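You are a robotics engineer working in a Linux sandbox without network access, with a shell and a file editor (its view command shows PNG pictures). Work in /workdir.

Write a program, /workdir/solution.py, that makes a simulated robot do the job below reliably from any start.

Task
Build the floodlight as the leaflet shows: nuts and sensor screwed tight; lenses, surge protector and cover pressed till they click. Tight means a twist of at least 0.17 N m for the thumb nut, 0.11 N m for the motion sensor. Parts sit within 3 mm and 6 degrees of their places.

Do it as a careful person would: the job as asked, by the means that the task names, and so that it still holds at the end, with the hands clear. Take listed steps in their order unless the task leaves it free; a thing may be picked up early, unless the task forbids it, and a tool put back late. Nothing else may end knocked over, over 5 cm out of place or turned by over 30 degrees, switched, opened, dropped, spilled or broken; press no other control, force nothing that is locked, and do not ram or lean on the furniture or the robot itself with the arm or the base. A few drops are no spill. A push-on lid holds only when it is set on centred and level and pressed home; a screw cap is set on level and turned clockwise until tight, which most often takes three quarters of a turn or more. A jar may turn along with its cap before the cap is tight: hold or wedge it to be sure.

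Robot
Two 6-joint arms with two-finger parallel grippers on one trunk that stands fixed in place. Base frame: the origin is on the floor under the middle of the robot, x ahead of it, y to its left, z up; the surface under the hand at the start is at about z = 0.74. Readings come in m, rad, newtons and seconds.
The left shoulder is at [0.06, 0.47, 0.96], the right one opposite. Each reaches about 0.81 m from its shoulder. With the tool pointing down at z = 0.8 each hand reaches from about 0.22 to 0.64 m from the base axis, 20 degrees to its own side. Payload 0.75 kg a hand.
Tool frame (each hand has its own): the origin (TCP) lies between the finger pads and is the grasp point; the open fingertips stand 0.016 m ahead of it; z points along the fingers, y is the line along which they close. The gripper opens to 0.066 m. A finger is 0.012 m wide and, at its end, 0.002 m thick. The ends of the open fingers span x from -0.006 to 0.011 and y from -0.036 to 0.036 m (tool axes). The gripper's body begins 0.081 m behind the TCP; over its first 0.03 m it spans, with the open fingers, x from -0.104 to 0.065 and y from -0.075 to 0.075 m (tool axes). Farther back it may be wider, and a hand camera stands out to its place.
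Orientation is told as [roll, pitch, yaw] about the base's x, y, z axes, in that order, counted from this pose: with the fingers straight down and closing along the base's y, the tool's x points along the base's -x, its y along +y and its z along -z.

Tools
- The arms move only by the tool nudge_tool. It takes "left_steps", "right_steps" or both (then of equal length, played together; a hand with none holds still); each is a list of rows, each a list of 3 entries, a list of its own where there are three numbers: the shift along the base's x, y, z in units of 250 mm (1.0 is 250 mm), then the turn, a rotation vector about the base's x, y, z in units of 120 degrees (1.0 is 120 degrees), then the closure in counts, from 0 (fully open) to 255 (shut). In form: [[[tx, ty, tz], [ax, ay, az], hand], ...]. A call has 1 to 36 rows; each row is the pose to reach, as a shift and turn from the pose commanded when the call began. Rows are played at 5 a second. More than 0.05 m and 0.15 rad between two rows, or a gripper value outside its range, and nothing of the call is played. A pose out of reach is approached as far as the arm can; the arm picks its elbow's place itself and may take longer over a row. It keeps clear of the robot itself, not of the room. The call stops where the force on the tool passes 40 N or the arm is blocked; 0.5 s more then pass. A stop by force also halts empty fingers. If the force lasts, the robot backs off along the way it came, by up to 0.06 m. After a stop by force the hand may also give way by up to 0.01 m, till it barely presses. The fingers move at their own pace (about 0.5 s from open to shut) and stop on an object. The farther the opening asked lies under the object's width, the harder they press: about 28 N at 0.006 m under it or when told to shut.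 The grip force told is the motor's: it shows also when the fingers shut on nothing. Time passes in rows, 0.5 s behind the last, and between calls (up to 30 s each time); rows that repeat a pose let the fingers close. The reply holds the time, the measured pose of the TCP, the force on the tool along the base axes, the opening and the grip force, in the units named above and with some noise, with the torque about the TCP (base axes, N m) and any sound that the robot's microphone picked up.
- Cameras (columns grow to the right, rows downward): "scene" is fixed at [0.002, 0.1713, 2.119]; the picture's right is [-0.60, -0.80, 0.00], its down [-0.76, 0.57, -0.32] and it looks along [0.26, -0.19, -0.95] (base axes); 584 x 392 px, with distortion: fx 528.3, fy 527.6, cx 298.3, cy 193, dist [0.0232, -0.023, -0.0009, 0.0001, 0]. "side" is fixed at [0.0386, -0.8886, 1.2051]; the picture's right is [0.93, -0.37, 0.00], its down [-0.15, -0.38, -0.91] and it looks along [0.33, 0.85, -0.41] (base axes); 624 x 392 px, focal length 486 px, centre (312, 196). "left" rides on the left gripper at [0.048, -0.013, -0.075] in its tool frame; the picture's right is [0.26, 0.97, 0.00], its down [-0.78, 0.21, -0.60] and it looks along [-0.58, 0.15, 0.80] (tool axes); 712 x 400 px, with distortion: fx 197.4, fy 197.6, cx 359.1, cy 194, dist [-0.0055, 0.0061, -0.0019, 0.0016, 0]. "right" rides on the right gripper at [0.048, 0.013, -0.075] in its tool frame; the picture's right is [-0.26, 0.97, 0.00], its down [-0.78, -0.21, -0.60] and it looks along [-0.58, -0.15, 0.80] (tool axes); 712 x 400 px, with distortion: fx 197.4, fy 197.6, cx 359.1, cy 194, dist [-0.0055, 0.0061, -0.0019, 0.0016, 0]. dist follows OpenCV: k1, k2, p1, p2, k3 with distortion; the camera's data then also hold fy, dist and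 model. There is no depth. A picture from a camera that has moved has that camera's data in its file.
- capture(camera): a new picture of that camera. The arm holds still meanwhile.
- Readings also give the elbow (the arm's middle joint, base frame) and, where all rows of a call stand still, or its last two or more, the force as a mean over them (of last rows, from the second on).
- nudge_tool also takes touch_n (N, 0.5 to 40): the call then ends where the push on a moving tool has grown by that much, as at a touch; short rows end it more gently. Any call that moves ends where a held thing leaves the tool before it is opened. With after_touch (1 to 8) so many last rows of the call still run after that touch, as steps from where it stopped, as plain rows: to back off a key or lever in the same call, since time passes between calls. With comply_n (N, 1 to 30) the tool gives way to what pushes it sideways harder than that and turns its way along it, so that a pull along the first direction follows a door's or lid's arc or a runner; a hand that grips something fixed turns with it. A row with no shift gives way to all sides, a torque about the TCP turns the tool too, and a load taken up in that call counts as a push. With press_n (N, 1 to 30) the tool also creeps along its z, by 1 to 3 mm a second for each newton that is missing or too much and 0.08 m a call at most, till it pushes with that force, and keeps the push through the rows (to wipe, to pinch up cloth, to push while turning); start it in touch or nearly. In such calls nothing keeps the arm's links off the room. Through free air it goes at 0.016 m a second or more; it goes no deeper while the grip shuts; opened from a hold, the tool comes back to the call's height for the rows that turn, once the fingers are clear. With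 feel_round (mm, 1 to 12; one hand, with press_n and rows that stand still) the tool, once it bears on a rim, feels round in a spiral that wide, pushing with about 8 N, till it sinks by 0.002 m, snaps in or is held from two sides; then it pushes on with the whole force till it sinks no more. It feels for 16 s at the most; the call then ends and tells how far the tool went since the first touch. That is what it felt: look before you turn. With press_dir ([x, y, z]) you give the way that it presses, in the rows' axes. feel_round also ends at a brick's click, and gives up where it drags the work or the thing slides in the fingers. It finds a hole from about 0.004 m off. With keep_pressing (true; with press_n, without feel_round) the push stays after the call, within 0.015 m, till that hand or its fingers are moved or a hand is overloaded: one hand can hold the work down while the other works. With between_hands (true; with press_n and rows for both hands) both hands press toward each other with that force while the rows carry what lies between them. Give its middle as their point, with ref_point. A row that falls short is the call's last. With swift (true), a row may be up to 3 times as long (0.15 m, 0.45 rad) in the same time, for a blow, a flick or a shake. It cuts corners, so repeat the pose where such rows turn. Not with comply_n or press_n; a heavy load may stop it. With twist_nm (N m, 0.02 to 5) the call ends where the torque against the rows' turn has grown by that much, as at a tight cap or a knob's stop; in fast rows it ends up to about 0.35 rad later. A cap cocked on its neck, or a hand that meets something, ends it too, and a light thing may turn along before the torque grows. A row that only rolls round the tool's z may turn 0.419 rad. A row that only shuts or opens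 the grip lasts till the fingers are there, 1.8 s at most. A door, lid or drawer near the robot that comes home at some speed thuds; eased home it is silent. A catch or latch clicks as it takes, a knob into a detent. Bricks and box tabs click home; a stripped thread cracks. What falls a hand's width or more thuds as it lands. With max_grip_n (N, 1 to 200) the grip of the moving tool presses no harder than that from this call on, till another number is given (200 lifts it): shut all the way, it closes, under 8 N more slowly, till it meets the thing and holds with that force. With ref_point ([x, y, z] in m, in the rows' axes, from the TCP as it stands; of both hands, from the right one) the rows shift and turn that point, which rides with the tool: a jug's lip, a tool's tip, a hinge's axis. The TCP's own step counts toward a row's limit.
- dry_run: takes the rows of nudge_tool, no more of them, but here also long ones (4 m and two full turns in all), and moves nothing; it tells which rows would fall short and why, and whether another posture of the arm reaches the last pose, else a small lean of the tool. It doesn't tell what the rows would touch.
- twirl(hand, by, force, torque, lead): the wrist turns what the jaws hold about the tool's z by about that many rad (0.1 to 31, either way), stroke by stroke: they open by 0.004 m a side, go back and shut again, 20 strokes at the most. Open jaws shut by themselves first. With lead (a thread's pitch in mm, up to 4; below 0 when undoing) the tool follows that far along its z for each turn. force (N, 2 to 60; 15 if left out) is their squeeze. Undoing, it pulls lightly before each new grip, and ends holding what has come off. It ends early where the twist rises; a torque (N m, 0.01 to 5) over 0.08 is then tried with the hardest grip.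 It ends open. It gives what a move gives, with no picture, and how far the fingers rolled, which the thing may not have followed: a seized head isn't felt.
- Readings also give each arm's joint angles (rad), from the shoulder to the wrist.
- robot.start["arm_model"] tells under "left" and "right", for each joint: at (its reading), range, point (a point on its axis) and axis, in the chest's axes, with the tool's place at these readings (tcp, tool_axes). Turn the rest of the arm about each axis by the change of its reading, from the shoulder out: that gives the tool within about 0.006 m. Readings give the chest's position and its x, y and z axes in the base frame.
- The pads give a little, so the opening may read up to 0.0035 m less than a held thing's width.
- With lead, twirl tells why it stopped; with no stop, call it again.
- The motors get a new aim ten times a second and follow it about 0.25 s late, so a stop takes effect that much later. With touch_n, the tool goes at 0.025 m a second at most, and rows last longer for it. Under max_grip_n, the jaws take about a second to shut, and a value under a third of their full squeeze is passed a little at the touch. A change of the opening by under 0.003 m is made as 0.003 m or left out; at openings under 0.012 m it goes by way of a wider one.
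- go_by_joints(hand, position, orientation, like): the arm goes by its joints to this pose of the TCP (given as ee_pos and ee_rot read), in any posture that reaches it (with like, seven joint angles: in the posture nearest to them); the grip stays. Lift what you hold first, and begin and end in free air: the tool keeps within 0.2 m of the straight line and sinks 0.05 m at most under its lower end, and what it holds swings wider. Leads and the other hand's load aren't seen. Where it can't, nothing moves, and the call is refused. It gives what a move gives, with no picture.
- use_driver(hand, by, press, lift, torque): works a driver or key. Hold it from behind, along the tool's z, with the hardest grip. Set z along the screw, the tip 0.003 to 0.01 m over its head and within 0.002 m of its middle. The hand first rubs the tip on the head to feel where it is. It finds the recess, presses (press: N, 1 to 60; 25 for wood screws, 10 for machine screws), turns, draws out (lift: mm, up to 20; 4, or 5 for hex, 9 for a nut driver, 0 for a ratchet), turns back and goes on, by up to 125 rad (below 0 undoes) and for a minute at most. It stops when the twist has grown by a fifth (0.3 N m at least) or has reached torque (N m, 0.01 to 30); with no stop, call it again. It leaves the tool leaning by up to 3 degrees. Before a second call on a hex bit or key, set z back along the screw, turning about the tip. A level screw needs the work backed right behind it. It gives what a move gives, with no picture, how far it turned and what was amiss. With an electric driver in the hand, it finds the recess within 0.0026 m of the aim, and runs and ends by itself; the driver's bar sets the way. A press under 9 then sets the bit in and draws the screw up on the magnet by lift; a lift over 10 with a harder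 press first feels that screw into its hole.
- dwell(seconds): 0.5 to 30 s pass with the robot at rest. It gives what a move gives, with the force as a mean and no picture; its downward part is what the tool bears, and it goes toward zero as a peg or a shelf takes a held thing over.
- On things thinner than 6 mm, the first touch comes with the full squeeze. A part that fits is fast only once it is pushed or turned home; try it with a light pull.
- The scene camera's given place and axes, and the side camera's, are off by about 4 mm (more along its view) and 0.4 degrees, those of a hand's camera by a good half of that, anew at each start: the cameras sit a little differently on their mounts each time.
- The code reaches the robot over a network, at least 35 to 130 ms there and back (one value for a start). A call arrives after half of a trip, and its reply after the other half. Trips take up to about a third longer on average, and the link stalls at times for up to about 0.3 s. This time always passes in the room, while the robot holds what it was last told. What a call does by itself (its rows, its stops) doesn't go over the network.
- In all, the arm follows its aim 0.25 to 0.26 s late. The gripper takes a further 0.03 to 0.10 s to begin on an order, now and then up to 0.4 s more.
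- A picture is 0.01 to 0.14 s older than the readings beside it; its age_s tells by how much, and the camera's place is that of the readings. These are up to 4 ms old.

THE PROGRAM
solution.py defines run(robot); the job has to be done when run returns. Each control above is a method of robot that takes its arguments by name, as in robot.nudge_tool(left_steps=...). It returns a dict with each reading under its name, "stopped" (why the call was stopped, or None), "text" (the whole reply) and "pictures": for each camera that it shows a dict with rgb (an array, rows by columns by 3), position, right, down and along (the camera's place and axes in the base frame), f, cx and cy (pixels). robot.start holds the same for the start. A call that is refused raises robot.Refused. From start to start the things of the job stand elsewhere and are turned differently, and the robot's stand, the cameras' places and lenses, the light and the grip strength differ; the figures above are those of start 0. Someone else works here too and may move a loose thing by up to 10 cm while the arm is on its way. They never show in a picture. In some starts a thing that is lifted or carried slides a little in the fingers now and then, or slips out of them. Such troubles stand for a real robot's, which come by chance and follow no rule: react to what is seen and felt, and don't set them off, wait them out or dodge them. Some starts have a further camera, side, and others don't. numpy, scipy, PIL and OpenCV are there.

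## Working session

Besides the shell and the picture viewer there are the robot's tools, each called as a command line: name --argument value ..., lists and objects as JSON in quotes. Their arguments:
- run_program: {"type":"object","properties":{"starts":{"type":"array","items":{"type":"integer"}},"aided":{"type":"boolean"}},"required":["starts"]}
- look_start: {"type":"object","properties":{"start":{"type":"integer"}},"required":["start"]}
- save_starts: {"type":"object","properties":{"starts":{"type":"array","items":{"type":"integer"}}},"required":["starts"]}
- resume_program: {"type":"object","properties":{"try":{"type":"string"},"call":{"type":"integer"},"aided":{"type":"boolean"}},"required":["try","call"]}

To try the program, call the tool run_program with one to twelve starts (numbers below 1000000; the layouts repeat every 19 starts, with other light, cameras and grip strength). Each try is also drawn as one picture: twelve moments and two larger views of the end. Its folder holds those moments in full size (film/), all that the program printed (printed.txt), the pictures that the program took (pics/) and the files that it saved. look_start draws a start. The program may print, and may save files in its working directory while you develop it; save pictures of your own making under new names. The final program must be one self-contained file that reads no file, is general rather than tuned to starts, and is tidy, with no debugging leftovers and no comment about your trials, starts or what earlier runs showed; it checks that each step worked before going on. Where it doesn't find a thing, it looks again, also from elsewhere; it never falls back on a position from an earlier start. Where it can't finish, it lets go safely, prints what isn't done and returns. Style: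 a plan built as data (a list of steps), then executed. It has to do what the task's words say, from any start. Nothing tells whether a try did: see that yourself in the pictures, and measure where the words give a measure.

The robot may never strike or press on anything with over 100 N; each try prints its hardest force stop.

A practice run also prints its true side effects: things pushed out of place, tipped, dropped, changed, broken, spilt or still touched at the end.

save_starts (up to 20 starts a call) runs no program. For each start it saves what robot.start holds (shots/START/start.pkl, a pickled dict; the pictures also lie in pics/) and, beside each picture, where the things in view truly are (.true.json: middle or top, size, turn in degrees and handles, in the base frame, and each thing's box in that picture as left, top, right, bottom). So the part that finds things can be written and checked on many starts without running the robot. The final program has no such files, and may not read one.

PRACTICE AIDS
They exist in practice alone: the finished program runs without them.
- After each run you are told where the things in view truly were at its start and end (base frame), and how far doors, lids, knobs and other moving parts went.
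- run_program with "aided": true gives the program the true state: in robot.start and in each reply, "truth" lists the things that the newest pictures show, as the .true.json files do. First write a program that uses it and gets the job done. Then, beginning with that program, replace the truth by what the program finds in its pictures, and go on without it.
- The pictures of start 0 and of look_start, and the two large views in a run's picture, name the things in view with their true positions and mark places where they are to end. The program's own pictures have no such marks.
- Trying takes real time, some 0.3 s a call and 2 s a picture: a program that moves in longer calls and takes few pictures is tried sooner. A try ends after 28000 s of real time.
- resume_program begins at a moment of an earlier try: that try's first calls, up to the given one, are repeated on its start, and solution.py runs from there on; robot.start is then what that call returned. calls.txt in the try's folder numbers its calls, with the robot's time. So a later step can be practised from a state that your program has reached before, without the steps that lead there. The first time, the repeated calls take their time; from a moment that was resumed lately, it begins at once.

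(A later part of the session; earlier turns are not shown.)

```bash
cd /workdir && cat src/d_arm.py src/e_plan.py src/f_chart.py
```

```text
# --------------------------------------------------------------------------------------------- arm

JOINTS = [0, 1, 3, 4, 5, 6]
STIFFNESS = np.array([43e3, 265e3, 227e3, 78e3, 37e3, 10.4e3])      # N mm for each radian
ERROR_SIZES = np.r_[np.array([1.5, 0.4, 0.4, 3.5, 3.5, 3.5]) * DEG,  # the joints' zeros
                    8, 8, 2.5,                                       # the arm's place
                    2.5, 2.5, 2.5, np.full(3, 0.3 * DEG)]            # the camera's mount
ROLL_RANGE, WRIST_STRAIN = 155 * DEG, 2.6 * DEG
LIGHT_GRIP, FIRM_GRIP = 9, 200
FULL_OPENING, FINGER_REACH, WRIST_LENGTH, WRIST_REACH = 66.1, 16.0, 200.0, 590.0


class Arm:
    """One arm with its camera. Poses are true ones, as far as the calibration knows them."""

    def __init__(self, robot, name):
        self.robot, self.name = robot, name
        model, chest = robot.start["arm_model"][name], np.array(robot.start["chest position"])
        self.zero = np.array(model["at"])[JOINTS]
        self.axes = unit(np.array(model["axis"])[JOINTS])
        self.pivots = (np.array(model["point"])[JOINTS] + chest) * 1000
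        self.zero_tool = pose((model["tcp"] + chest) * 1000, rotation_vector(np.array(model["tool_axes"]).T))
        self.mount = inverse(self.zero_tool) @ View(robot.start["pictures"][name]).pose
        self.errors, self.covariance = np.zeros(len(ERROR_SIZES)), np.diag(ERROR_SIZES ** 2)
        self.joints = self.zero     # as they are read
        self.aim = self.zero        # as they are meant to be
        self.command = self.zero    # as they are told to be: ahead of the aim by sag, friction and load
        self.load = np.zeros(6)
        self.opening, self.closure, self.grip = FULL_OPENING, 0, FIRM_GRIP
        self.clicked = False
        self.read(robot.start)

    # kinematics

    def forward(self, joints):
        """The tool's pose and its Jacobian for these joint angles."""
        frame, axes, pivots = np.eye(4), [], []
        for axis, pivot, angle in zip(self.axes, self.pivots, joints - self.zero):
            axes.append(frame[:3, :3] @ axis)
            pivots.append(carry(frame, pivot))
            turn = cv2.Rodrigues(axis * angle)[0]
            frame = frame @ pose(pivot - turn @ pivot, turn)
        tool = frame @ self.zero_tool
        return tool, np.c_[np.cross(axes, tool[:3, 3] - pivots), axes].T

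    def tool_at(self, joints, errors):
        return pose(errors[6:9]) @ self.forward(joints + errors[:6])[0]

    def camera_at(self, errors):
        return self.tool_at(self.joints, errors) @ self.mount @ untwist(errors[9:])

    @property
    def tool(self):
        return self.tool_at(self.joints, self.errors)

    def stretch(self, tool):
        """The way from the shoulder to the wrist."""
        return carry(tool, (0, 0, -WRIST_LENGTH)) - self.pivots[1] - self.errors[6:9]

    def roll(self, tool):
        """How far the hand is turned from its middle position, anticlockwise as seen from above."""
        x, y, _ = self.stretch(tool)
        return wrapped(heading(tool @ FINGERS_DOWN) - np.arctan2(y, x))

    def within_reach(self, tool):
        """That pose, leaned towards the shoulder as far as the wrist needs it."""
        for _ in range(120):
            way = self.stretch(tool)
            if np.linalg.norm(way) < WRIST_REACH:
                break
            tool = pose(tool[:3, 3], cv2.Rodrigues(unit(np.cross(way, UP)) * DEG / 2)[0] @ tool[:3, :3])
        return tool

    def solve(self, goal):
        """The joint readings at which the tool has that pose."""
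        joints = self.zero.copy()
        (x, y, _), (start_x, start_y, _) = self.stretch(goal), self.stretch(self.zero_tool)
        joints[0] += self.axes[0, 2] * wrapped(np.arctan2(y, x) - np.arctan2(start_y, start_x))
        joints[5] += self.axes[5, 2] * (self.roll(goal) - self.roll(self.zero_tool))
        for _ in range(50):
            tool, jacobian = self.forward(joints)
            miss = difference(pose(-self.errors[6:9]) @ goal, tool)
            if np.abs(miss).max() < 1e-5:
                return joints - self.errors[:6]
            step = np.linalg.lstsq(jacobian, miss, rcond=None)[0]
            joints += step / max(1, 3 * np.abs(step).max())
        raise Trouble(f"the {self.name} arm doesn't reach {goal[:3, 3].round()}")

    # senses

    def read(self, reply):
        reading = Rotation.from_euler("xyz", reply[f"{self.name}_ee_rot"]).as_matrix()
        self.joints = np.array(reply[f"{self.name}_joint angles"])[JOINTS]
        self.refine_joints(pose(np.array(reply[f"{self.name}_ee_pos"]) * 1000, reading) @ FINGERS_DOWN)
        self.opening = reply[f"{self.name}_gripper_width"] * 1000
        self.listen(reply)

    def listen(self, reply):
        """A part clicks as it goes home, and pops if it comes out again."""
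        for sound in re.findall(r"\b(snap|click|pop)\b", reply["text"]):
            self.clicked = sound != "pop"

    def refine_joints(self, reading):
        """The tool's pose is read more finely than the joints are."""
        weights = np.array([10, 10, 10, 3000, 3000, 3000])
        tool, jacobian = self.forward(self.joints)
        slopes, miss = jacobian * weights[:, None], difference(reading, tool) * weights
        self.joints = self.joints + np.linalg.solve(slopes.T @ slopes + 2e5 * np.eye(6), slopes.T @ miss)

    def look(self):
        reply = self.robot.capture(camera=self.name)
        self.listen(reply)
        view = View(reply["pictures"][self.name])
        self.refine_joints(view.pose @ inverse(self.mount))
        view.pose, view.foreground = self.camera_at(self.errors), [(finger_shape(self.opening), self.tool)]
        return view

    def sighting(self, seen, frame, errors):
        """The twist between a sighting and the pose that these errors foretell, with its slopes."""
        def miss(trial):
            return twist(inverse(self.camera_at(trial) @ seen) @ frame)

        here = miss(errors)
        return here, np.array([(miss(errors + d) - here) / d.sum() for d in np.diag(ERROR_SIZES / 100)]).T

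    def doubt(self, view, frame):
        """The covariance of the place where something at that pose appears."""
        slopes = self.sighting(inverse(view.pose) @ frame, frame, self.errors)[1]
        return slopes @ self.covariance @ slopes.T

    def calibrate(self, view, fit, frame):
        """Learns the arm's errors from the fit of something that truly is at that pose."""
        seen, before = inverse(view.pose) @ fit.pose, self.errors
        self.covariance[6:9, 6:9] += np.diag([0.4, 0.4, 0.2]) ** 2
        noise = fit.covariance + spread(0.15, 0.15, 0.2, 0.12, 0.12, 0.08)
        for _ in range(3):
            miss, slopes = self.sighting(seen, frame, self.errors)
            gain = self.covariance @ slopes.T @ np.linalg.inv(slopes @ self.covariance @ slopes.T + noise)
            self.errors = before - gain @ (miss + slopes @ (before - self.errors))
        self.covariance = self.covariance - gain @ slopes @ self.covariance
        view.pose, view.foreground = self.camera_at(self.errors), [(finger_shape(self.opening), self.tool)]

    # motion

    def lead(self, joints, sense):
        """How far the commands have to be ahead of joints that move in that sense, 1 or -1."""
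        load = 0.3 + np.linalg.norm(self.stretch(self.forward(joints)[0])[:2]) / 860
        sag, friction = np.array([[0, 3 + 17 * load, 10, 0, 0, 0], [1.5, 15 * load, 6, 0, 0, 0]]) / 1000
        return friction * sense - sag

    def anchor(self):
        """Makes the commanded pose known again; rows only count from it."""
        self.aim, self.command, self.load = self.joints, self.joints, np.zeros(6)
        command = self.joints + self.lead(self.joints, 0)
        tool = self.forward(command)[0] @ FINGERS_DOWN
        self.read(self.robot.go_by_joints(hand=self.name, position=(tool[:3, 3] / 1000).tolist(),
                                          orientation=Rotation.from_matrix(tool[:3, :3]).as_euler("xyz").tolist(),
                                          like=np.insert(command, 2, 0).tolist()))
        self.command = command

    def play(self, commands, step=45.0, turn=0.125, rest=0, **options):
        """Leads the commanded pose along straight lines through these joint angles."""
        origin, rows = self.forward(self.command)[0], []
        for first, second in zip([self.command, *commands], commands):
            start, middle, end = (self.forward(joints)[0] for joints in (first, (first + second) / 2, second))
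            angle = np.linalg.norm(difference(middle, start)[3:]) + np.linalg.norm(difference(end, middle)[3:])
            count = int(max(np.linalg.norm(end[:3, 3] - start[:3, 3]) / step, angle / turn)) + 1
            for share in np.arange(1, count + 1) / count:
                tool = self.forward(first + share * (second - first))[0]
                tool[:3, 3] = start[:3, 3] + share * (end[:3, 3] - start[:3, 3])
                change = difference(tool, origin)
                rows.append([(change[:3] / 250).tolist(), (change[3:] / (120 * DEG)).tolist(), self.closure])
        rows += rows[-1:] * rest
        if len(rows) > 36:
            commands = commands if len(commands) > 1 else [(self.command + commands[0]) / 2, *commands]
            self.play(commands[:len(commands) // 2], step, turn)
            self.play(commands[len(commands) // 2:], step, turn, rest, **options)
            return
        reply = self.robot.nudge_tool(**{f"{self.name}_steps": rows}, **options)
        self.read(reply)
        self.command = commands[-1]
        if reply["stopped"] or "out of reach" in reply["text"]:
            self.anchor()
        if reply["stopped"]:
            raise Trouble(f"the {self.name} arm has {reply['stopped']}")

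    def move(self, *goals, **options):
        """Goes through free air along straight lines."""
        commands = []
        for goal in goals:
            before, self.aim = self.aim, self.solve(self.within_reach(goal))
            commands.append(self.aim + self.lead(self.aim, np.clip(1000 * (self.aim - before), -1, 1)))
        self.load = np.zeros(6)
        self.play(commands, **options)

    def travel(self, goal, height):
        """Goes to a pose with the tool at least that high on its way across."""
        self.move(*[raised(tool, height - tool[2, 3]) for tool in (self.tool, goal) if tool[2, 3] < height - 3],
                  goal, rest=1)

    def way(self, goal, step):
        """Poses on the straight way to that one, both ends included."""
        start, turn = self.tool[:3, 3], self.solve(self.within_reach(goal)) - self.joints
        return [pose(start + share * (goal[:3, 3] - start), self.tool_at(self.joints + share * turn, self.errors)[:3, :3])
                for share in np.linspace(0, 1, 2 + int(apart(self.tool, goal) / step))]

    def miss(self, goal, point):
        """The way that a point of the tool's frame still has to go: x, y, z and the turn about z."""
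        return difference(goal @ pose(point), self.tool @ pose(point))[[0, 1, 2, 5]]

    def within(self, goal, point, aside, upright):
        miss = self.miss(goal, point)
        return max(np.linalg.norm(miss[:2]), abs(miss[3]) * 80) < aside and abs(miss[2]) < upright

    def steer(self, goal, point, gain=0.7, slack=0.0, step=6.0, force=0.0):
        """One small step of that point: the shoulder sets its height, the wrist all else."""
        jacobian = self.forward(self.joints + self.errors[:6])[1]
        jacobian[:3] += np.cross(jacobian[3:].T, self.tool[:3, :3] @ point).T
        slopes, miss = jacobian[[0, 1, 2, 5]], self.miss(goal, point)
        way = np.clip(miss * (gain, gain, abs(miss[2]) > slack, gain), -step, step)
        swing = np.linalg.solve(slopes[:, [1, 3, 4, 5]], way)[0] * (way[2] != 0)
        change = np.eye(6)[1] * (self.joints[1] + swing - self.aim[1])
        drift = slopes[:, 1] * (change[1] + gain * (swing - change[1]))
        change[3:] = np.linalg.solve(slopes[[0, 1, 3], 3:], (way - drift)[[0, 1, 3]])
        strain = (self.command - self.load - self.joints)[3:]
        change[3:] = np.clip(change[3:], -WRIST_STRAIN - strain, WRIST_STRAIN - strain)
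        lead = self.command - self.aim - self.load
        self.aim, self.load = self.aim + change, -force * jacobian[2] / STIFFNESS
        senses = (1, 1) if force or way[2] < 0 else (-2, -1) if way[2] else (-0.35, 0.35)
        lead[1] = np.clip(self.command[1] - self.joints[1], *(self.lead(self.aim, sense)[1] for sense in senses))
        self.play([self.aim + lead + self.load], step=8, rest=int(force > 5))
        return self.miss(goal, point)

    def bear(self, force):
        """Stays where it is and pushes down with that force."""
        self.steer(self.tool, (0, 0, 0), gain=0, slack=1, force=force)

    def settle(self, goal, point, aside, upright, tries=7):
        """Steers till the point is within these distances."""
        for _ in range(tries):
            if not self.within(goal, point, aside, upright):
                self.steer(goal, point, slack=upright, step=8)

    def lower(self, goal, point):
        """Lowers the point till it rests, and insists only while it is in line; gives the way that is left."""
        height, aside, stalls = np.inf, 0.0, 0
        while height > 0.3 and stalls < (2 if aside < 1.4 else 1):
            self.steer(raised(goal, -2), point, gain=0, step=5, force=1 + 3 * stalls)
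            miss = self.miss(goal, point)
            stalls = stalls + 1 if height + miss[2] < 0.6 else 0
            height, aside = -miss[2], np.linalg.norm(miss[:2])
        return max(height, 0) + aside

    def spin(self, angle):
        """Rolls the hand anticlockwise; gives the clockwise twist, in newton metres, with which it ends."""
        change = np.eye(6)[5] * angle * np.sign(self.axes[5, 2])
        self.aim = self.aim + change
        self.play([self.command + change], turn=0.4, rest=1)
        return (self.joints - self.command)[5] * np.sign(self.axes[5, 2]) * STIFFNESS[5] / 1000

    def open(self, width, rest=1):
        self.closure = int(255 * np.clip(1 - width / FULL_OPENING, 0, 1))
        self.play([self.command], rest=rest, max_grip_n=self.grip)

    def squeeze(self, grip):
        """Shuts the fingers with at most so many newtons."""
        if (self.closure, self.grip) != (255, grip):
            self.grip = grip
            self.open(0, rest=2)


# -------------------------------------------------------------------------------------------- plan

@dataclass(eq=False)
class Kind:
    """A kind of part; the fingers close across its width."""
    name: str
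    looks: list         # the shapes as which it may show
    size: tuple         # width, length, height
    tips: float         # how far over its underside the fingertips hold it
    turns: int          # how many turns about its upright axis leave it the same
    rest: float = 0.0   # how far over the table it waits
    traits: tuple = ()  # for a small part, the range of each of the traits that Chart.traits tells

    def mismatch(self, traits):
        return np.linalg.norm((traits - np.clip(traits, *np.transpose(self.traits))) / TRAIT_UNITS)

    def underside(self, step):
        """Points all over its underside."""
        xs, ys = (np.linspace(-side / 2, side / 2, 2 + int(side / step)) for side in self.size[:2])
        return np.array(list(itertools.product(xs, ys, [0.0])))

    def doubt(self, x, y, z, roll, pitch, yaw):
        return spread(x, y, z, roll, pitch, yaw if self.turns < ROUND else 0.01)

    def gap(self, first, second):
        """How far its underside has to go, at the most, from one pose to another."""
        return np.linalg.norm(carry(first, self.underside(500)) - carry(second, self.underside(500)), axis=1).max()

    def levelled(self, frame):
        """That pose without the tilts that are too slight to be told from a picture."""
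        across, along = np.arcsin(frame[2, :2]) * (np.abs(frame[2, :2]) * self.size[:2] > 6)
        top = self.size[2] * UP
        return level(*carry(frame, top), heading(frame)) @ pose(turn=(along, -across, 0)) @ pose(-top)


ROUND = 24
TRAIT_UNITS = np.array([0.06, 0.06, 15, 1.5, 0.04])
BOARD = Kind("diode board", BOARD_LOOKS, (44, 200, 3), -4.0, 2, rest=16)
PLATE = Kind("lens plate", PLATE_LOOKS, (40, 200, 6), 0.0, 2, rest=16)
NUT = Kind("thumb nut", NUT_LOOKS, (24.5, 24.5, 13), 4.0, ROUND,
           traits=((0, 0.6), (0.1, 1.3), (50, 99), (14, 25), (0, 0.2)))
LENS = Kind("lens", LENS_LOOKS, (24, 24, 18), 9.7, ROUND,
            traits=((0.97, 1.1), (0.06, 0.22), (62, 99), (22.5, 24.8), (0, 0.06)))
SURGE = Kind("surge protector", SURGE_LOOKS, (24, 24, 24), 12.0, 4,
             traits=((0.6, 1.3), (-1.5, -0.15), (35, 99), (0, 30), (0, 1)))
DRIVER = Kind("lamp driver", DRIVER_LOOKS, (36, 70, 22), 11.0, 2)
COVER = Kind("gear cover", COVER_LOOKS, (48, 121, 30), 14.0, 2)
SENSOR = Kind("motion sensor", SENSOR_LOOKS, (32, 32, 29), 4.5, ROUND,
              traits=((0.95, 1.1), (0.05, 0.26), (15, 50), (26, 31), (0, 0.1)))
MAT = Kind("body on its mat", [MAT_SHAPE + BODY_SHAPE], (200, 320, 3), 0, 1)
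BODY = Kind("body", [BODY_SHAPE], (150, 270, 23), 0, 1)
RACK = Kind("rack", [RACK_SHAPE], (165, 140, 16), 0, 2)
LEAFLET = Kind("leaflet", [LEAFLET_SHAPE], (600, 430, 120), 0, 1)


@dataclass(eq=False)
class Step:
    """One part to be put on the body."""
    kind: Kind
    seat: tuple         # where its underside ends, in the body's frame
    entry: float        # the height at which it meets what guides it
    left: float         # how near its seat it is once it is guided
    fastening: str      # "lay", "press" or "screw"
    lean: float         # how far the hand may lean at the seat
    torque: float = 0   # the twist, in newton metres, at which it is tight
    turns: float = 0    # how many turns its thread runs freely


PLAN = [
    Step(BOARD, (ROW_X, 0, PAD_Z), STUD_Z, 7, "lay", 23 * DEG),
    Step(PLATE, (ROW_X, 0, PAD_Z + 3), STUD_Z, 7, "lay", 23 * DEG),
    *[Step(NUT, (ROW_X, y, PAD_Z + 9), STUD_Z, 7.4, "screw", 5 * DEG, 0.17, 6) for y in (-STUD_Y, STUD_Y)],
    *[Step(LENS, (ROW_X, n * LENS_PITCH, PAD_Z + 3), PAD_Z + 9, 3.3, "press", 17 * DEG) for n in range(-2, 3)],
    Step(SURGE, (38, 6, FLOOR_Z), POCKET_Z, 3.5, "press", 17 * DEG),
    Step(DRIVER, (38, 68, FLOOR_Z), POCKET_Z, 2.9, "lay", 23 * DEG),
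    Step(COVER, (38, 48.5, FLOOR_Z), FLOOR_Z + 24, 8.5, "press", 17 * DEG),
    Step(SENSOR, (38, -72, BOSS_Z), BOSS_Z + 9.5, 8.5, "screw", 9 * DEG, 0.11, 3),
]


@dataclass(eq=False)
class Thing:
    """A part where it was last seen."""
    kind: Kind
    pose: np.ndarray

    def distance(self, points):
        """How far these points are from it."""
        local, size = carry(inverse(self.pose), points), np.array(self.kind.size)
        radius = size[0] / 2 * (self.kind.turns == ROUND)
        aside = np.linalg.norm(np.maximum(np.abs(local[..., :2]) - size[:2] / 2 + radius, 0), axis=-1) - radius
        return np.maximum(aside, local[..., 2] - size[2])


# ------------------------------------------------------------------------------------------ search

CELL = 2.0


def grid_points(centre, half):
    """A level grid at about the height of the parts' tops."""
    xs, ys = (middle + CELL * np.arange(-int(way / CELL), int(way / CELL) + 1) for middle, way in zip(centre, half))
    return np.stack(np.broadcast_arrays(xs[:, None], ys, TABLE + 16), -1)


def blurred(image, width):
    return cv2.GaussianBlur(image.astype(np.float32), (0, 0), width / CELL)


def warmth(rgb):
    return np.log(rgb[..., 0] / rgb[..., 2])


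def marks(rgb):
    """How much greyer, brighter and yellower than the wood each colour is, from 0 to 1."""
    warmer = warmth(rgb) - warmth(WOOD)
    return np.clip(np.dstack([-5 * warmer - 0.6, rgb.mean(2) / 90 - 1.25, 4 * warmer - 0.6]), 0, 1).astype(np.float32)


class Chart:
    """A picture laid flat on the table and evened out by the colour of its wood."""

    def __init__(self, view, centre=(470, 0), half=(290, 600)):
        self.view, self.centre, self.points = view, centre, grid_points(centre, half)
        pixels = view.project(self.points)
        rgb = sample(view.rgb, pixels) + 1
        tint = np.log(rgb[..., :2] / rgb[..., 1:])
        brown = view.shows(pixels) & (tint > 0.08).all(-1) & (tint < 0.5).all(-1)
        if brown.sum() < 100:
            raise Trouble("the table isn't seen")
        wood = blurred(brown & (np.abs(tint - np.median(tint[brown], 0)) < 0.1).all(-1), 3) > 0.8
        weights = np.dstack([wood] * 3) + 1e-5
        self.rgb = rgb * WOOD * blurred(weights, 40) / blurred(rgb * weights, 40)
        self.rgb[~view.shows(pixels)] = WOOD
        self.blank(view.foreground)

    def render(self, scene, points):
        eye = self.view.pose[:3, 3]
        depth, colour = cast(scene, eye, unit(points - eye).reshape(-1, 3))
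        return depth.reshape(points.shape[:2]), colour.reshape(points.shape)

    def blank(self, scene):
        """Paints out what is already known."""
        self.rgb[blurred(np.isfinite(self.render(scene, self.points)[0]), 3) > 0.1] = WOOD

    def blank_mat(self):
        self.rgb[blurred(self.rgb[..., 1] > 1.1 * self.rgb[..., ::2].max(2), 3) > 0.12] = WOOD

    def blank_unchanged(self, earlier):
        change = np.linalg.norm(blurred(np.log((self.rgb + 30) / (earlier.rgb + 30)), 1.5) @ CHANNELS.T, axis=-1)
        self.rgb[blurred(change > np.maximum(0.08, 0.3 * cv2.dilate(change, np.ones((7, 7)))), 3) < 0.55] = WOOD

    def match(self, kind):
        """The score and the level pose with which a large thing suits the chart best; its holes count most."""
        found, picture, height = [], cv2.pyrDown(marks(self.rgb)), TABLE + kind.rest
        for yaw in np.linspace(0, 2 * np.pi / kind.turns, (24 + kind.size[1] // 5) // kind.turns, endpoint=False):
            frame = level(*self.centre, height, yaw)
            half = np.round((np.abs(frame[:2, :2]) @ kind.size[:2] / 2 + 14) / (2 * CELL)) * 2 * CELL
            template = marks(self.render([(kind.looks[0], frame)], grid_points(self.centre, half)[::2, ::2])[1])
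            nearness = blurred(template.max(2), 4)
            window = np.float32((nearness > 0.06) + 6 * (nearness > 0.45) * (template.max(2) == 0))
            template = blurred(template, 1)
            common = sum(cv2.filter2D(picture[..., n], -1, template[..., n]) for n in range(3))
            scores = 2 * common / (cv2.filter2D((picture ** 2).sum(2), -1, window) + (template ** 2).sum())
            x, y, _ = self.points[::2, ::2].reshape(-1, 3)[scores.argmax()]
            found.append((scores.max(), level(x, y, height, yaw)))
        return max(found, key=lambda match: match[0])

    def spots(self):
        """The places of all small things that stand out, each with its traits."""
        odd = marks(self.rgb).max(2)
        scores = blurred(odd, 7) - blurred(odd, 16)
        peaks = (scores == cv2.dilate(scores, np.ones((17, 17)))) & (scores > 0.27)
        return [(point, self.traits(point)) for point in self.points[peaks]]

    def traits(self, point):
        """A spot's middle against its rim, its coldest tint, its darkest shade, its width and its squareness."""
        offsets = (self.points - point) @ (1, 1j, 0)
        rgb, offsets = self.rgb[np.abs(offsets) < 22], offsets[np.abs(offsets) < 22]
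        light, radius = rgb.mean(1), np.abs(offsets)
        rim = np.median(light[(radius > 6) & (radius < 10)])
        bright = np.clip(2 * (light - WOOD.mean()) / max(rim - WOOD.mean(), 20) - 0.5, 1e-6, 1) * (radius < 18)
        offsets = offsets - np.average(offsets, weights=bright)
        return np.array([light[radius < 4.5].min() / rim, np.percentile(warmth(rgb[radius < 18]), 5),
                         np.percentile(light, 4), 2 * CELL * np.sqrt(bright.sum() / np.pi),
                         abs(bright @ offsets ** 4) / (bright @ np.abs(offsets) ** 4)])

    def parts(self, kinds, mistakes, least_score, most_mismatch, clutter=None):
        """One thing for each of these kinds, as far as they show. Earlier mistakes count against their places."""
        things = []
        for kind in sorted((kind for kind in kinds if not kind.traits), key=lambda kind: -kind.size[1]):
            score, frame = self.match(kind)
            if sum(thing.kind is kind and apart(thing.pose, frame) < 20 for thing in mistakes) > 2:
                self.blank([(kind.looks[0], frame)])
                score, frame = self.match(kind)
            if score > least_score:
                things.append(Thing(kind, frame))
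                self.blank([(kind.looks[0], frame)])
        small = [kind for kind in kinds if kind.traits]
        spots = [(level(*point[:2], TABLE), traits) for point, traits in self.spots()
                 if clutter is None or clutter.distance(point) > 4]
        costs = np.array([[min(1, kind.mismatch(traits) / most_mismatch + 0.3 * sum(
            thing.kind is kind and apart(thing.pose, frame) < 18 for thing in mistakes))
            for frame, traits in spots] for kind in small]).reshape(len(small), len(spots))
        return things + [Thing(small[row], spots[column][0])
                         for row, column in zip(*linear_sum_assignment(costs)) if costs[row, column] < 1]

    def leaflet(self):
        """The pose of the leaflet's foot, with x pointing away from the robot."""
        bright = self.rgb.mean(2) > 150
        labels = cv2.connectedComponents(bright.astype(np.uint8))[1]
        sheet = bright & (labels == np.bincount(labels[bright], minlength=1).argmax())
        columns = np.flatnonzero(sheet.any(0))
        if len(columns) * CELL < 280:
            return None
        foot = self.points[sheet.argmax(0)[columns], columns]
        slope = np.median(foot[40:, 0] - foot[:-40, 0]) / (40 * CELL)
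        offsets = foot[:, 0] - slope * foot[:, 1]
        return level(*foot[np.abs(offsets - np.median(offsets)) < 5, :2].mean(0), TABLE, -np.arctan(slope))
```

```bash
cd /workdir && sed -n 1,300p src/g_job.py
```

```text
# ------------------------------------------------------------------------------------------- table

class Table:
    """What is known of the things on the table."""

    def __init__(self):
        self.body = self.mat = self.leaflet = self.rack = None
        self.loose = []         # the parts that wait
        self.mistakes = []      # the parts that weren't where they seemed to be
        self.done = []          # the steps that have worked
        self.assembly = list(BODY_SHAPE)

    def missing(self):
        """The kinds of the parts that are neither built in nor found."""
        kinds = [step.kind for step in PLAN if step not in self.done]
        for thing in self.loose:
            kinds.remove(thing.kind)
        return kinds

    def built(self):
        return [Thing(step.kind, self.body.pose @ level(*step.seat)) for step in self.done]

    def build_in(self, step, shape):
        self.assembly += [solid.moved(*step.seat) for solid in shape]
        self.done.append(step)

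    def obstacles(self, thing):
        return [other for other in (self.body, self.rack, *self.built(), *self.loose) if other not in (thing, None)]

    def scene(self):
        rack = [(RACK_SHAPE, self.rack.pose)] if self.rack else []
        return [(MAT_SHAPE, self.mat.pose), (self.assembly, self.body.pose), *rack]

    def find_fixtures(self, chart):
        """Finds the leaflet and the body at first, and the body again if it has been moved."""
        foot = None if self.leaflet else chart.leaflet()
        if foot is not None:
            self.leaflet = Thing(LEAFLET, foot)
        doubt = spread(4, 4, 0.1, 0.01, 0.01, 3)
        if self.body and chart.view.fit(self.assembly, self.body.pose, doubt / 9).score > 0.4:
            return
        chart.blank([(LEAFLET_SHAPE, self.leaflet.pose)] if self.leaflet else [])
        kind = replace(BODY, looks=[self.assembly]) if self.body else MAT
        if self.body:
            chart.blank_mat()
        fit = chart.view.fit(kind.looks[0], chart.match(kind)[1], doubt)
        if fit.score > 0.4:
            self.body = Thing(BODY, level(*fit.pose[:2, 3], TABLE, heading(fit.pose)))
            self.mat = self.mat or Thing(MAT, self.body.pose)

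    def find_parts(self, chart, least_score, most_mismatch, earlier=None):
        """Adds the missing parts that show on the open table, or wherever an earlier chart differs."""
        if not (self.body and self.missing()):
            return
        if earlier:
            chart.blank_unchanged(earlier)
        else:
            chart.blank([(self.assembly, self.body.pose)])
            chart.blank_mat()
        chart.blank([(thing.kind.looks[0], thing.pose) for thing in (self.leaflet, *self.loose) if thing])
        things = chart.parts(self.missing(), self.mistakes, least_score, most_mismatch, None if earlier else self.rack)
        racked = [thing.pose for thing in things if thing.kind.rest]
        if racked and not self.rack:
            self.rack = Thing(RACK, level(*np.mean(racked, 0)[:2, 3], TABLE, heading(racked[0])))
        self.loose += [Thing(thing.kind, self.resting(thing, chart.view.pose[:3, 3])) for thing in things]

    def resting(self, thing, eye):
        """The pose, along the line of sight, in which a part rests on what lies under it."""
        frame, sight = thing.pose, eye - thing.pose[:3, 3]
        share, slope = (0.4, 0) if thing.kind.traits else (0.9, 0.35)
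        offsets = share * thing.kind.underside(4) @ frame[:3, :3].T
        scene = self.scene() + [(other.kind.looks[0], other.pose) for other in self.loose]
        for _ in range(2):
            x, y, _ = thing.pose[:3, 3] + sight * (frame[2, 3] - thing.pose[2, 3]) / sight[2]
            heights = np.maximum(1e5 - cast(scene, (x, y, 1e5), unit(offsets - 1e5 * UP))[0], TABLE)
            z, along_x, along_y = linprog([1, 0, 0], -np.c_[np.ones(len(offsets)), offsets[:, :2]], -heights,
                                          bounds=[(TABLE, None), (-slope, slope), (-slope, slope)]).x
            frame = pose((x, y, z), (along_y, -along_x, 0)) @ level(0, 0, 0, heading(thing.pose))
        return frame

    def leaflet_distance(self, points):
        """How far these points keep off the leaflet, which leans back."""
        x, y, z = np.moveaxis(carry(inverse(self.leaflet.pose if self.leaflet else level(2000, 0, 0)), points), -1, 0)
        return np.maximum(0.45 * z - 0.89 * x, np.abs(y) - LEAFLET.size[1] / 2)

    def free_spots(self, thing, arms):
        """Clear places for a part that these arms are likely to reach, the best first."""
        kind = thing.kind
        yaws = (0,) if kind.turns == ROUND else np.arange(4) * np.pi / 2 / kind.turns
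        spots = [level(x, y, TABLE, yaw) for x in range(240, 560, 12) for y in range(-420, 421, 12) for yaw in yaws]
        points = np.array([carry(spot, kind.underside(25)) for spot in spots])
        room = np.min([other.distance(points) for other in self.obstacles(thing)]
                      + [4 * self.mat.distance(points), self.leaflet_distance(points), points[..., 0] - 190], (0, 2))
        far = np.max([np.linalg.norm(points.mean(1)[:, :2] - arm.pivots[1, :2], axis=1) for arm in arms], 0)
        costs = np.maximum(far - 560, 0) + 4 * np.maximum(40 - room, 0) + np.maximum(275 - points[..., 0].mean(1), 0)
        chosen = []
        for index in np.argsort(costs + np.abs(far - 430) / 10):
            if room[index] > 14 and len(chosen) < 10 and not any(near(spots[index], spot, 30, 0.3) for spot in chosen):
                chosen.append(spots[index])
        return chosen


# ------------------------------------------------------------------------------------------ grasps

LEANS = np.array([0, 4, -4, 8, -8, 12, -12, 16, -16, 22, -22, 30, -30]) * DEG
EASY_REACH = 570.0
RELAY_COST = 14
PLATFORM_EDGE, PLATFORM_TOP = 178.0, 845.0


def grasp(kind, lean):
    """The tool's pose in the frame of the part that it holds."""
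    tool = level(0, 0, 0, np.pi / 2) @ pose(turn=(0, lean, 0)) @ FINGERS_DOWN @ pose((0, 0, 4 - FINGER_REACH))
    return raised(tool, kind.tips - carry(tool, [(-2, 0, FINGER_REACH), (9, 0, FINGER_REACH)])[:, 2].min())


def hand_points(opening):
    """Points on the outside of the fingers and on the gripper's body, in the tool's frame."""
    fingers = [(x, side * (opening / 2 + 3 + 0.37 * back), FINGER_REACH - back)
               for back in (0, 8, 16, 30, 50) for x in (-6 - back / 10, 2, 11 + back / 4) for side in (-1, 1)]
    housing = [(65, 18, -85), (57, 18, -81), (24, 75, -81), (-24, 75, -81), (26, 59, -55), (-26, 59, -55),
               (-60, 30, -95), (-104, 30, -100), (-104, 30, -140), (80, 40, -130), (24, 75, -110), (-24, 75, -110)]
    return np.array(fingers + [(x, side * y, z) for x, y, z in housing for side in (-1, 1)])


def platform_distance(points):
    """How far these points keep off the platform that the arms stand on."""
    return np.maximum(points[..., 0] - PLATFORM_EDGE, points[..., 2] - PLATFORM_TOP).min(-1)


@dataclass
class Approach:
    """A way for a hand to be at a part."""
    cost: float
    arm: Arm
    lean: float
    frame: np.ndarray   # the part's pose, turned to suit the hand


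def route(starts, ends):
    """The cost and the two approaches of the best grasp that takes a part from one pose to another."""
    return min(((start.cost + end.cost, start, end) for start, end in zip(starts, ends)), key=lambda way: way[0])


class Planner:
    """Chooses the arm and the grasp."""

    def __init__(self, table, arms):
        self.table, self.arms = table, arms
        self.variety = 0.0      # how much chance may add to a cost, so that a failed way isn't simply repeated
        self.random = np.random.default_rng(0)

    def approaches(self, arm, thing, frame, gap):
        """For each lean, the best way for that arm to be at a part with its fingers that far off it."""
        kind, hand = thing.kind, hand_points(thing.kind.size[0] + 2 * gap)
        ways = [Approach(np.inf, arm, lean, frame) for lean in LEANS]
        upright = raised(level(*frame[:3, 3]) @ FINGERS_DOWN, 30)
        if not 170 < np.linalg.norm(arm.stretch(upright)) < WRIST_REACH + 105:
            return ways
        upright = arm.within_reach(upright)
        as_read = arm.forward(arm.solve(upright))[0] @ inverse(upright)
        others = [other for other in self.table.obstacles(thing) if other.distance(frame[:3, 3]) > 3]
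        frames = [frame @ level(0, 0, 0, 2 * np.pi * n / kind.turns) for n in range(kind.turns)]
        for way in ways:
            tools = np.array(frames) @ grasp(kind, way.lean)
            points = np.array([carry(tool, hand) for tool in tools])
            room = np.min([other.distance(points) for other in others]
                          + [self.table.leaflet_distance(points) / 2 - 4], (0, 2))
            rolls, slants = np.transpose([(arm.roll(tool), slant(tool @ FINGERS_DOWN)) for tool in tools])
            stretch = np.linalg.norm([arm.stretch(tool) for tool in tools], axis=1)
            blind = (tools @ arm.mount)[:, 0, 3] < PLATFORM_EDGE + 8
            costs = (slants / (5 * DEG) + rolls ** 2 + np.maximum(10 - room, 0) ** 2 / 5 + 30 * blind
                     + 2 * (stretch / WRIST_REACH) ** 6 + np.maximum(stretch - EASY_REACH, 0) / 3
                     + self.variety * self.random.random(len(tools)))
            costs[(stretch > WRIST_REACH + 5) | (np.abs(rolls) > ROLL_RANGE) | (platform_distance(points) < 4)
                  | (platform_distance(carry(as_read, points)) < 7)] = np.inf
            way.cost, way.frame = costs.min(), frames[costs.argmin()]
        return ways

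    def ways(self, thing, frame, gap):
        return [way for arm in self.arms for way in self.approaches(arm, thing, frame, gap)]

    def leg(self, thing, step):
        """The approaches for a part's next move, and whether it ends at the seat or on the table."""
        starts, ends = self.ways(thing, thing.pose, 6), self.ways(thing, self.table.body.pose @ level(*step.seat), 3)
        for way in ends:
            way.cost = way.cost * (3 if step.turns else 1) + 60 * (abs(way.lean) > step.lean)
        cost, start, end = route(starts, ends)
        last = True
        for spot in self.table.free_spots(thing, self.arms) if cost > RELAY_COST else ():
            ways = self.ways(thing, spot, 6)
            first = route(starts, ways)
            total = RELAY_COST + first[1].cost + first[2].cost / 2 + route(ways, ends)[0]
            if total < cost:
                cost, start, end, last = total, *first[1:], False
        if cost > 200:
            self.table.mistakes.append(thing)
            raise Trouble(f"no hand can take the {thing.kind.name} to its seat")
        return start, end, last

    def refuge(self, thing, origin):
        """A pose on the table at which a part that was taken like that can be left, else where it came from."""
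        ways = [way for spot in self.table.free_spots(thing, [origin.arm])
                for way in self.approaches(origin.arm, thing, spot, 6) if way.lean == origin.lean and way.cost < 200]
        return min(ways, key=lambda way: way.cost + apart(way.frame, thing.pose) / 100, default=origin).frame


# --------------------------------------------------------------------------------------------- job

OVER_PARTS, OVER_BODY = TABLE + 45, TABLE + 74
FINGERTIPS = (0, 0, 12)
PROBES = [(0, 0), (0, 0), (1, 0), (0, 1), (-1, 0), (0, -1)]
PUSHES = (12, 18, 24)
ATTEMPTS = 12


class Job:
    """The skills that build the floodlight."""

    def __init__(self, robot):
        self.robot = robot
        self.arms = [Arm(robot, "left"), Arm(robot, "right")]
        self.table = Table()
        self.planner = Planner(self.table, self.arms)
        self.arm = None         # the arm that is over the table
        self.held = None        # the part in its fingers, with its pose in the tool's frame
        self.step = None        # the step at hand
        self.before = None      # the fixed camera's view as that began
        self.origin = None      # how the hand has taken the part
        self.approach = None    # how it is to be at the seat, in the body's frame
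        self.seat = None        # the seat's pose as last seen, turned to suit the hand
        self.arrived = False    # whether the part may have been left at its seat
        self.placed = False     # whether what guides it may have hold of it
        self.turned = 0.0       # how far it is screwed on

    # looking about

    def use(self, arm):
        """Only one arm is over the table at a time."""
        if self.arm not in (arm, None):
            self.park(self.arm)
        self.arm = arm

    def park(self, arm):
        side = np.sign(arm.pivots[1, 1])
        arm.travel(level(300, 600 * side, TABLE + 270, 0.4 * side) @ FINGERS_DOWN, TABLE + 170)

    def overview(self):
        self.use(None)
        view = View(self.robot.capture(camera="scene")["pictures"]["scene"])
        self.table.find_fixtures(Chart(view))
        return view

    def close_ups(self):
        """The table, piece by piece, as the hands see it."""
        for arm in self.arms:
            self.use(arm)
            side, arm.closure = np.sign(arm.pivots[1, 1]), 0
            for x, y in ((280, 400), (500, 400), (500, 120), (280, 120)):
                arm.travel(level(x, y * side, TABLE + 190) @ pose(turn=(0, -0.4, 0)) @ FINGERS_DOWN, TABLE + 170)
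                yield Chart(arm.look(), (x + 40, y * side), (170, 200))

    def survey(self, kind):
        """Finds the loose parts, less and less strictly; gives one of that kind, a stray one first."""
        table, view, close_ups = self.table, self.overview(), self.close_ups()
        table.loose = []
        table.find_parts(Chart(view), 0.76, 2)
        plain = list(table.loose)
        if not (self.before and table.missing()):
            self.before = view
        elif self.arrived and kind in table.missing():
            table.loose.append(Thing(kind, table.body.pose @ level(*self.step.seat)))
        else:
            table.find_parts(Chart(view), 0.4, 40, Chart(self.before))
        table.find_parts(Chart(view), 0.7, 7)
        while not any(thing.kind is kind for thing in table.loose):
            chart = next(close_ups, None)
            if chart is None:
                raise Trouble(f"no {kind.name} is found")
            if not table.body:
                table.find_fixtures(chart)
            table.find_parts(chart, 0.7, 7)
        return min((thing for thing in table.loose if thing.kind is kind),
                   key=lambda thing: (thing in plain, thing.pose[1, 3]))

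    def sight_body(self, view, parts=(), extra=()):
        """Fits the body, which these parts may hide and which may have slid."""
        frame = self.table.body.pose
        doubt = self.arm.doubt(view, frame)
        guesses = [(frame, doubt + spread(way, way, 1, 0.3, 0.3, way / 3)) for way in (1.5, 6, 14)]
        return view.find([[*self.table.assembly, *extra]], guesses, [(MAT_SHAPE, self.table.mat.pose), *parts])

    def sight_seat(self, view, part):
        """Sees where the seat is now, with the step's part at about that pose."""
        fit = self.sight_body(view, [(self.step.kind.looks[0], part)])
        if fit.score < 0.5:
            raise Trouble("the body isn't seen")
        self.seat = fit.pose @ self.approach.frame
        self.table.body.pose = level(*fit.pose[:2, 3], TABLE, heading(fit.pose))
```

```bash
cd /workdir && sed -n 301,600p src/g_job.py
```

```text
    def sight_part(self, view):
        """Sees how the part sits in the fingers; it may have slid or swivelled between them."""
        kind, part, lever = self.held.kind, self.part(), np.eye(6)
        lever[1, 3] = kind.tips + 4
        firm = kind.doubt(0.4, 1.5, 1, 2.5 if kind.turns < ROUND else 0.3, 0.4, 0.5)
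        slid = lever @ kind.doubt(0.4, 3.5, 3, 6, 0.5, 0.5) @ lever.T
        fit = view.find(kind.looks, [(part, firm), (part, slid)], self.table.scene())
        self.held.pose = inverse(self.arm.tool) @ fit.pose
        if fit.score < 0.45 or (kind.turns == ROUND and not near(fit.pose, part, 5, 4 * DEG)):
            raise Trouble(f"the {kind.name} sits askew in the fingers")

    def sight(self):
        view = self.arm.look()
        self.sight_seat(view, self.part())
        self.placed = False
        self.sight_part(view)

    def sight_loose(self, thing, guesses):
        """Fits a loose part, which must not be taken for one that is built in."""
        kind, table = thing.kind, self.table
        fit = self.arm.look().find(kind.looks, guesses, table.scene())
        built_in = any(other.kind is kind and apart(fit.pose, other.pose) < 7 for other in table.built())
        if fit.score < 0.5 or built_in:
            table.mistakes += [thing] * (3 if fit.score < 0.25 else 1)
            self.arrived = False
            raise Trouble(f"the {kind.name} isn't where it was seen")
        return replace(fit, pose=kind.levelled(fit.pose))

    def calibrate(self, arm):
        """Looks at the body in several postures."""
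        self.use(arm)
        side, frame, seen = np.sign(arm.pivots[1, 1]), self.table.body.pose, 0
        for x, y, z, yaw, lean in ((-70, 60, 150, -30, 0), (-20, 60, 95, -100, 0), (20, 50, 90, -165, 0),
                                   (-50, 70, 85, -50, -28), (-60, 20, 85, 25, 0)):
            goal = level(x, y * side, z, yaw * side * DEG) @ pose(turn=(0, lean * DEG, 0)) @ FINGERS_DOWN
            arm.move(pose(frame[:3, 3]) @ goal, rest=2)
            view = arm.look()
            fit = self.sight_body(view, extra=MAT_SHAPE)
            if fit.score > 0.55:
                arm.calibrate(view, fit, frame)
                seen += 1
        if seen < 3:
            raise Trouble(f"the {arm.name} hand doesn't see the body")

    # handling

    def part(self):
        return self.arm.tool @ self.held.pose

    def holding(self, frame):
        """The tool's pose that has the part at that pose, and the part's place in the tool's frame."""
        return frame @ inverse(self.held.pose), self.held.pose[:3, 3]

    def check_grip(self):
        if not -4 < self.arm.opening - self.held.kind.size[0] < 3:
            kind, self.held = self.held.kind, None
            raise Trouble(f"the {kind.name} isn't in the fingers")

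    def visit(self, thing, approach):
        """Takes the open hand over a part and fits it from there."""
        arm, kind, frame = approach.arm, thing.kind, approach.frame
        length, turn = kind.size[1], 20 if kind.traits else 6
        self.use(arm)
        arm.closure = 0
        arm.travel(raised(frame @ grasp(kind, approach.lean) @ pose((length / 8, 0, 0)), 50 + length / 4),
                   OVER_BODY + 25)
        flat, askew = level(*frame[:3, 3], heading(frame)), kind.doubt(10, 10, 6, 7, 7, turn)
        return self.sight_loose(thing, [(flat, kind.doubt(9, 9, 1 + length / 70, 0.3, 0.3, turn)), (frame, askew),
                                        (flat, 2 * askew)])

    def surround(self, goal, aside, upright):
        """Brings the open fingers to rest round a part."""
        for _ in range(3):
            self.arm.settle(goal, FINGERTIPS, aside, upright)
            self.arm.bear(0)
            if self.arm.within(goal, FINGERTIPS, aside + 1, upright + 0.5):
                return
        raise Trouble(f"the fingers don't get round the {self.step.kind.name}")

    def pick(self, thing, fit, lean):
        """Takes a part that has been fitted from above; for a thin one the fingertips feel for the table."""
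        arm, kind, hold = self.arm, thing.kind, grasp(thing.kind, lean)
        width, _, height = kind.size
        arm.closure = int(255 * max(0, 1 - (width + 13) / FULL_OPENING))
        arm.move(raised(fit.pose @ hold, height - kind.tips + 9), step=25, rest=1)
        frame = self.sight_loose(thing, [(fit.pose, 2 * fit.covariance + kind.doubt(1.5, 1.5, 0.7, 0.1, 0.1, 1))]).pose
        flat = kind.rest and frame[2, 3] < TABLE + 7
        goal = raised(frame @ hold, 3.5 - kind.tips if flat else 0)
        arm.move(raised(goal, 4), step=7)
        self.surround(goal, 0.9, 1.8)
        if flat:
            arm.lower(raised(goal, -7), FINGERTIPS)
        arm.squeeze(FIRM_GRIP)
        self.table.loose = [other for other in self.table.loose if other is not thing]
        x, _, z = carry(inverse(arm.tool), frame[:3, 3])
        self.held = Thing(kind, pose((x, 0, z), inverse(hold)[:3, :3]))
        self.check_grip()

    def bring(self, frame):
        """Carries the part gently, and no higher than the things on its way call for."""
        goal, way = self.holding(frame)[0], []
        for tool in self.arm.way(goal, 21):
            x, y, z = carry(tool, self.held.pose[:3, 3])
            clear = self.table.body.distance((x, y, TABLE)) > self.held.kind.size[1] / 2 + 30
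            way.append(raised(tool, (OVER_PARTS if clear else OVER_BODY) - z))
        self.arm.move(*way, goal, step=23, rest=1)
        self.check_grip()

    def release(self):
        self.held = None
        self.arm.bear(0)
        self.arm.open(self.arm.opening + 8, rest=2)
        self.arm.move(raised(self.arm.tool, 45), step=12, rest=1)

    def put_down(self, frame):
        self.bring(raised(frame, 14))
        self.arm.lower(*self.holding(raised(frame, -5)))
        thing = Thing(self.held.kind, level(*self.part()[:2, 3], frame[2, 3], heading(frame)))
        self.release()
        return thing

    def fetch(self, step):
        """Takes up a part in a grasp that suits its seat, by way of the table if one grasp won't do.

        A part that only has to be laid, and already lies on its seat, is left there.
        """
        thing = self.survey(step.kind)
        for _ in range(6):
            start, end, last = self.planner.leg(thing, step)
            fit = self.visit(thing, start)
            if not near(fit.pose, start.frame, 12, np.inf) or abs(slant(fit.pose) - slant(start.frame)) > 6 * DEG:
                thing.pose = fit.pose
                continue
            self.approach, self.seat = replace(end, frame=inverse(self.table.body.pose) @ end.frame), end.frame
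            at_seat = last and apart(fit.pose, end.frame) < 8
            if at_seat and step.fastening == "lay":
                with contextlib.suppress(Trouble):
                    return self.inspect(step)
            self.arm.clicked, self.origin, self.arrived, self.placed = False, start, at_seat, at_seat
            self.pick(thing, fit, start.lean)
            if last:
                return
            thing = self.put_down(end.frame)
        raise Trouble(f"the {step.kind.name} doesn't get to a place from where it can be built in")

    # fastening

    def hover(self, height):
        """Has the part that far over its seat, and looks at both."""
        self.arm.move(self.holding(raised(self.seat, height))[0], step=7, rest=1)
        self.sight()

    def insert(self, step):
        """Sets the part into its guide; where it only rests on the rim, it is lifted and aimed anew."""
        arm, depth = self.arm, step.entry - step.seat[2]
        self.bring(raised(self.seat, depth + 24))
        self.arrived = True
        self.sight()
        self.hover(depth + 12)
        for x, y in PROBES:
            aim = level(x, y, 0) @ self.seat
            arm.settle(*self.holding(raised(aim, depth + 6)), 0.6, 3.5)
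            self.placed = True
            arm.steer(*self.holding(raised(aim, depth)), step=9, force=1)
            if arm.lower(*self.holding(aim)) < step.left:
                self.turned = 0.0
                return
            self.hover(depth + 12)
        raise Trouble(f"the {step.kind.name} doesn't go in")

    def lay(self, step):
        self.release()
        self.inspect(step)

    def press(self, step):
        """Pushes harder and harder till the part clicks."""
        for force in PUSHES:
            if not self.arm.clicked:
                with contextlib.suppress(Trouble):
                    self.arm.bear(force)
        if self.arm.clicked:
            self.persist(self.release)
        else:
            self.hover(step.entry - step.seat[2] + 12)
        if not self.arm.clicked:
            raise Trouble(f"the {step.kind.name} hasn't clicked home")
        self.table.build_in(step, step.kind.looks[0])

    def regrip(self, kind):
        """Lets go of a part on its thread, winds the wrist back and takes it again."""
        def over_seat(height):
            hold = raised(grasp(kind, 0), height)
            return level(*self.seat[:3, 3], heading(arm.tool @ inverse(hold))) @ hold

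        arm = self.arm
        arm.open(kind.size[0] + 16)
        self.surround(over_seat(5.5), 2.5, 3.5)
        arm.spin(ROLL_RANGE - arm.roll(arm.tool))
        self.sight_seat(arm.look(), raised(self.seat, 3))
        self.surround(over_seat(1), 0.9, 2.5)
        arm.open(0)
        self.check_grip()

    def screw(self, step):
        """Spins the part down in a light grip, then tightens it bit by bit in a firm one."""
        arm, torques, free = self.arm, [0.0], step.turns * 2 * np.pi - 1
        arm.bear(0)
        while np.mean(torques[-3:]) < step.torque + 0.09 and sum(t > step.torque for t in torques[-12:]) < 9:
            if self.turned > 2 * free:
                raise Trouble(f"the {step.kind.name} doesn't get tight")
            if arm.roll(arm.tool) < 0.1 - ROLL_RANGE:
                self.regrip(step.kind)
            loose = self.turned < free - 0.2
            arm.squeeze(LIGHT_GRIP if loose else FIRM_GRIP)
            angle = free - self.turned if loose else 0.06 if torques[-1] > 0.07 else 0.2
            angle = min(angle, arm.roll(arm.tool) + ROLL_RANGE)
            self.turned += angle
            torque = arm.spin(-angle)
            torques.append(0 if loose else torque - 0.06)
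        arm.spin(0.03)
        self.lay(step)

    def inspect(self, step):
        """Counts the step as done if the part is seen to sit on its seat."""
        view, kind = self.arm.look(), step.kind
        self.sight_seat(view, self.seat)
        seat, tilt = self.seat @ level(0, 0, 0, -heading(self.approach.frame)), 3 if kind.turns < ROUND else 0.3
        guesses = [(seat, kind.doubt(0.7, 0.7, 0.5, 0.2, 0.2, 0.5)), (seat, kind.doubt(1, 1, 2, tilt, tilt, 1))]
        fit = view.find(kind.looks, guesses, self.table.scene(), convincing=0.9)
        if fit.score < 0.55 or kind.gap(fit.pose, seat) > 3.3:
            raise Trouble(f"the {kind.name} doesn't sit right")
        self.table.build_in(step, fit.shape)

    # the whole

    def attempt(self, step):
        """Does a step, or what is left of it."""
        self.fetch(step)
        if self.held and not (self.placed and self.turned):
            self.insert(step)
        if self.held:
            getattr(self, step.fastening)(step)

    def let_go(self):
        """Leaves the hand empty and clear."""
        if self.held and self.arm.opening > 5:
            if self.placed:
                with contextlib.suppress(Trouble):
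                    self.arm.lower(*self.holding(self.seat))
            else:
                self.put_down(self.planner.refuge(Thing(self.held.kind, self.part()), self.origin))
        if self.arm and (self.held or self.arm.tool[2, 3] < OVER_BODY + 25):
            self.release()

    def persist(self, action, *arguments):
        """Tries an action till it works; gives whether it has."""
        for failures in range(ATTEMPTS):
            self.planner.variety = min(2 * failures, 8)
            try:
                if failures:
                    self.let_go()
                action(*arguments)
                return True
            except (Trouble, ValueError, self.robot.Refused) as trouble:
                print(f"Trouble: {trouble}")
        return False

    def prepare(self):
        for arm in self.arms:
            arm.anchor()
            self.park(arm)
        self.survey(PLAN[0].kind)
        for arm in self.arms[::-1]:
            self.calibrate(arm)

    def carry_out(self, step):
        self.step, self.before, self.arrived, self.turned = step, None, False, 0.0
        return self.persist(self.attempt, step)

    def finish(self):
        self.let_go()
        self.use(None)


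def run(robot):
    job = Job(robot)
    if job.persist(job.prepare):
        for step in PLAN:
            if not job.carry_out(step):
                break
    job.persist(job.finish)
    left = [step.kind.name for step in PLAN if step not in job.table.done]
    print("Not done: " + ", ".join(left) if left else "The floodlight is built.")
```

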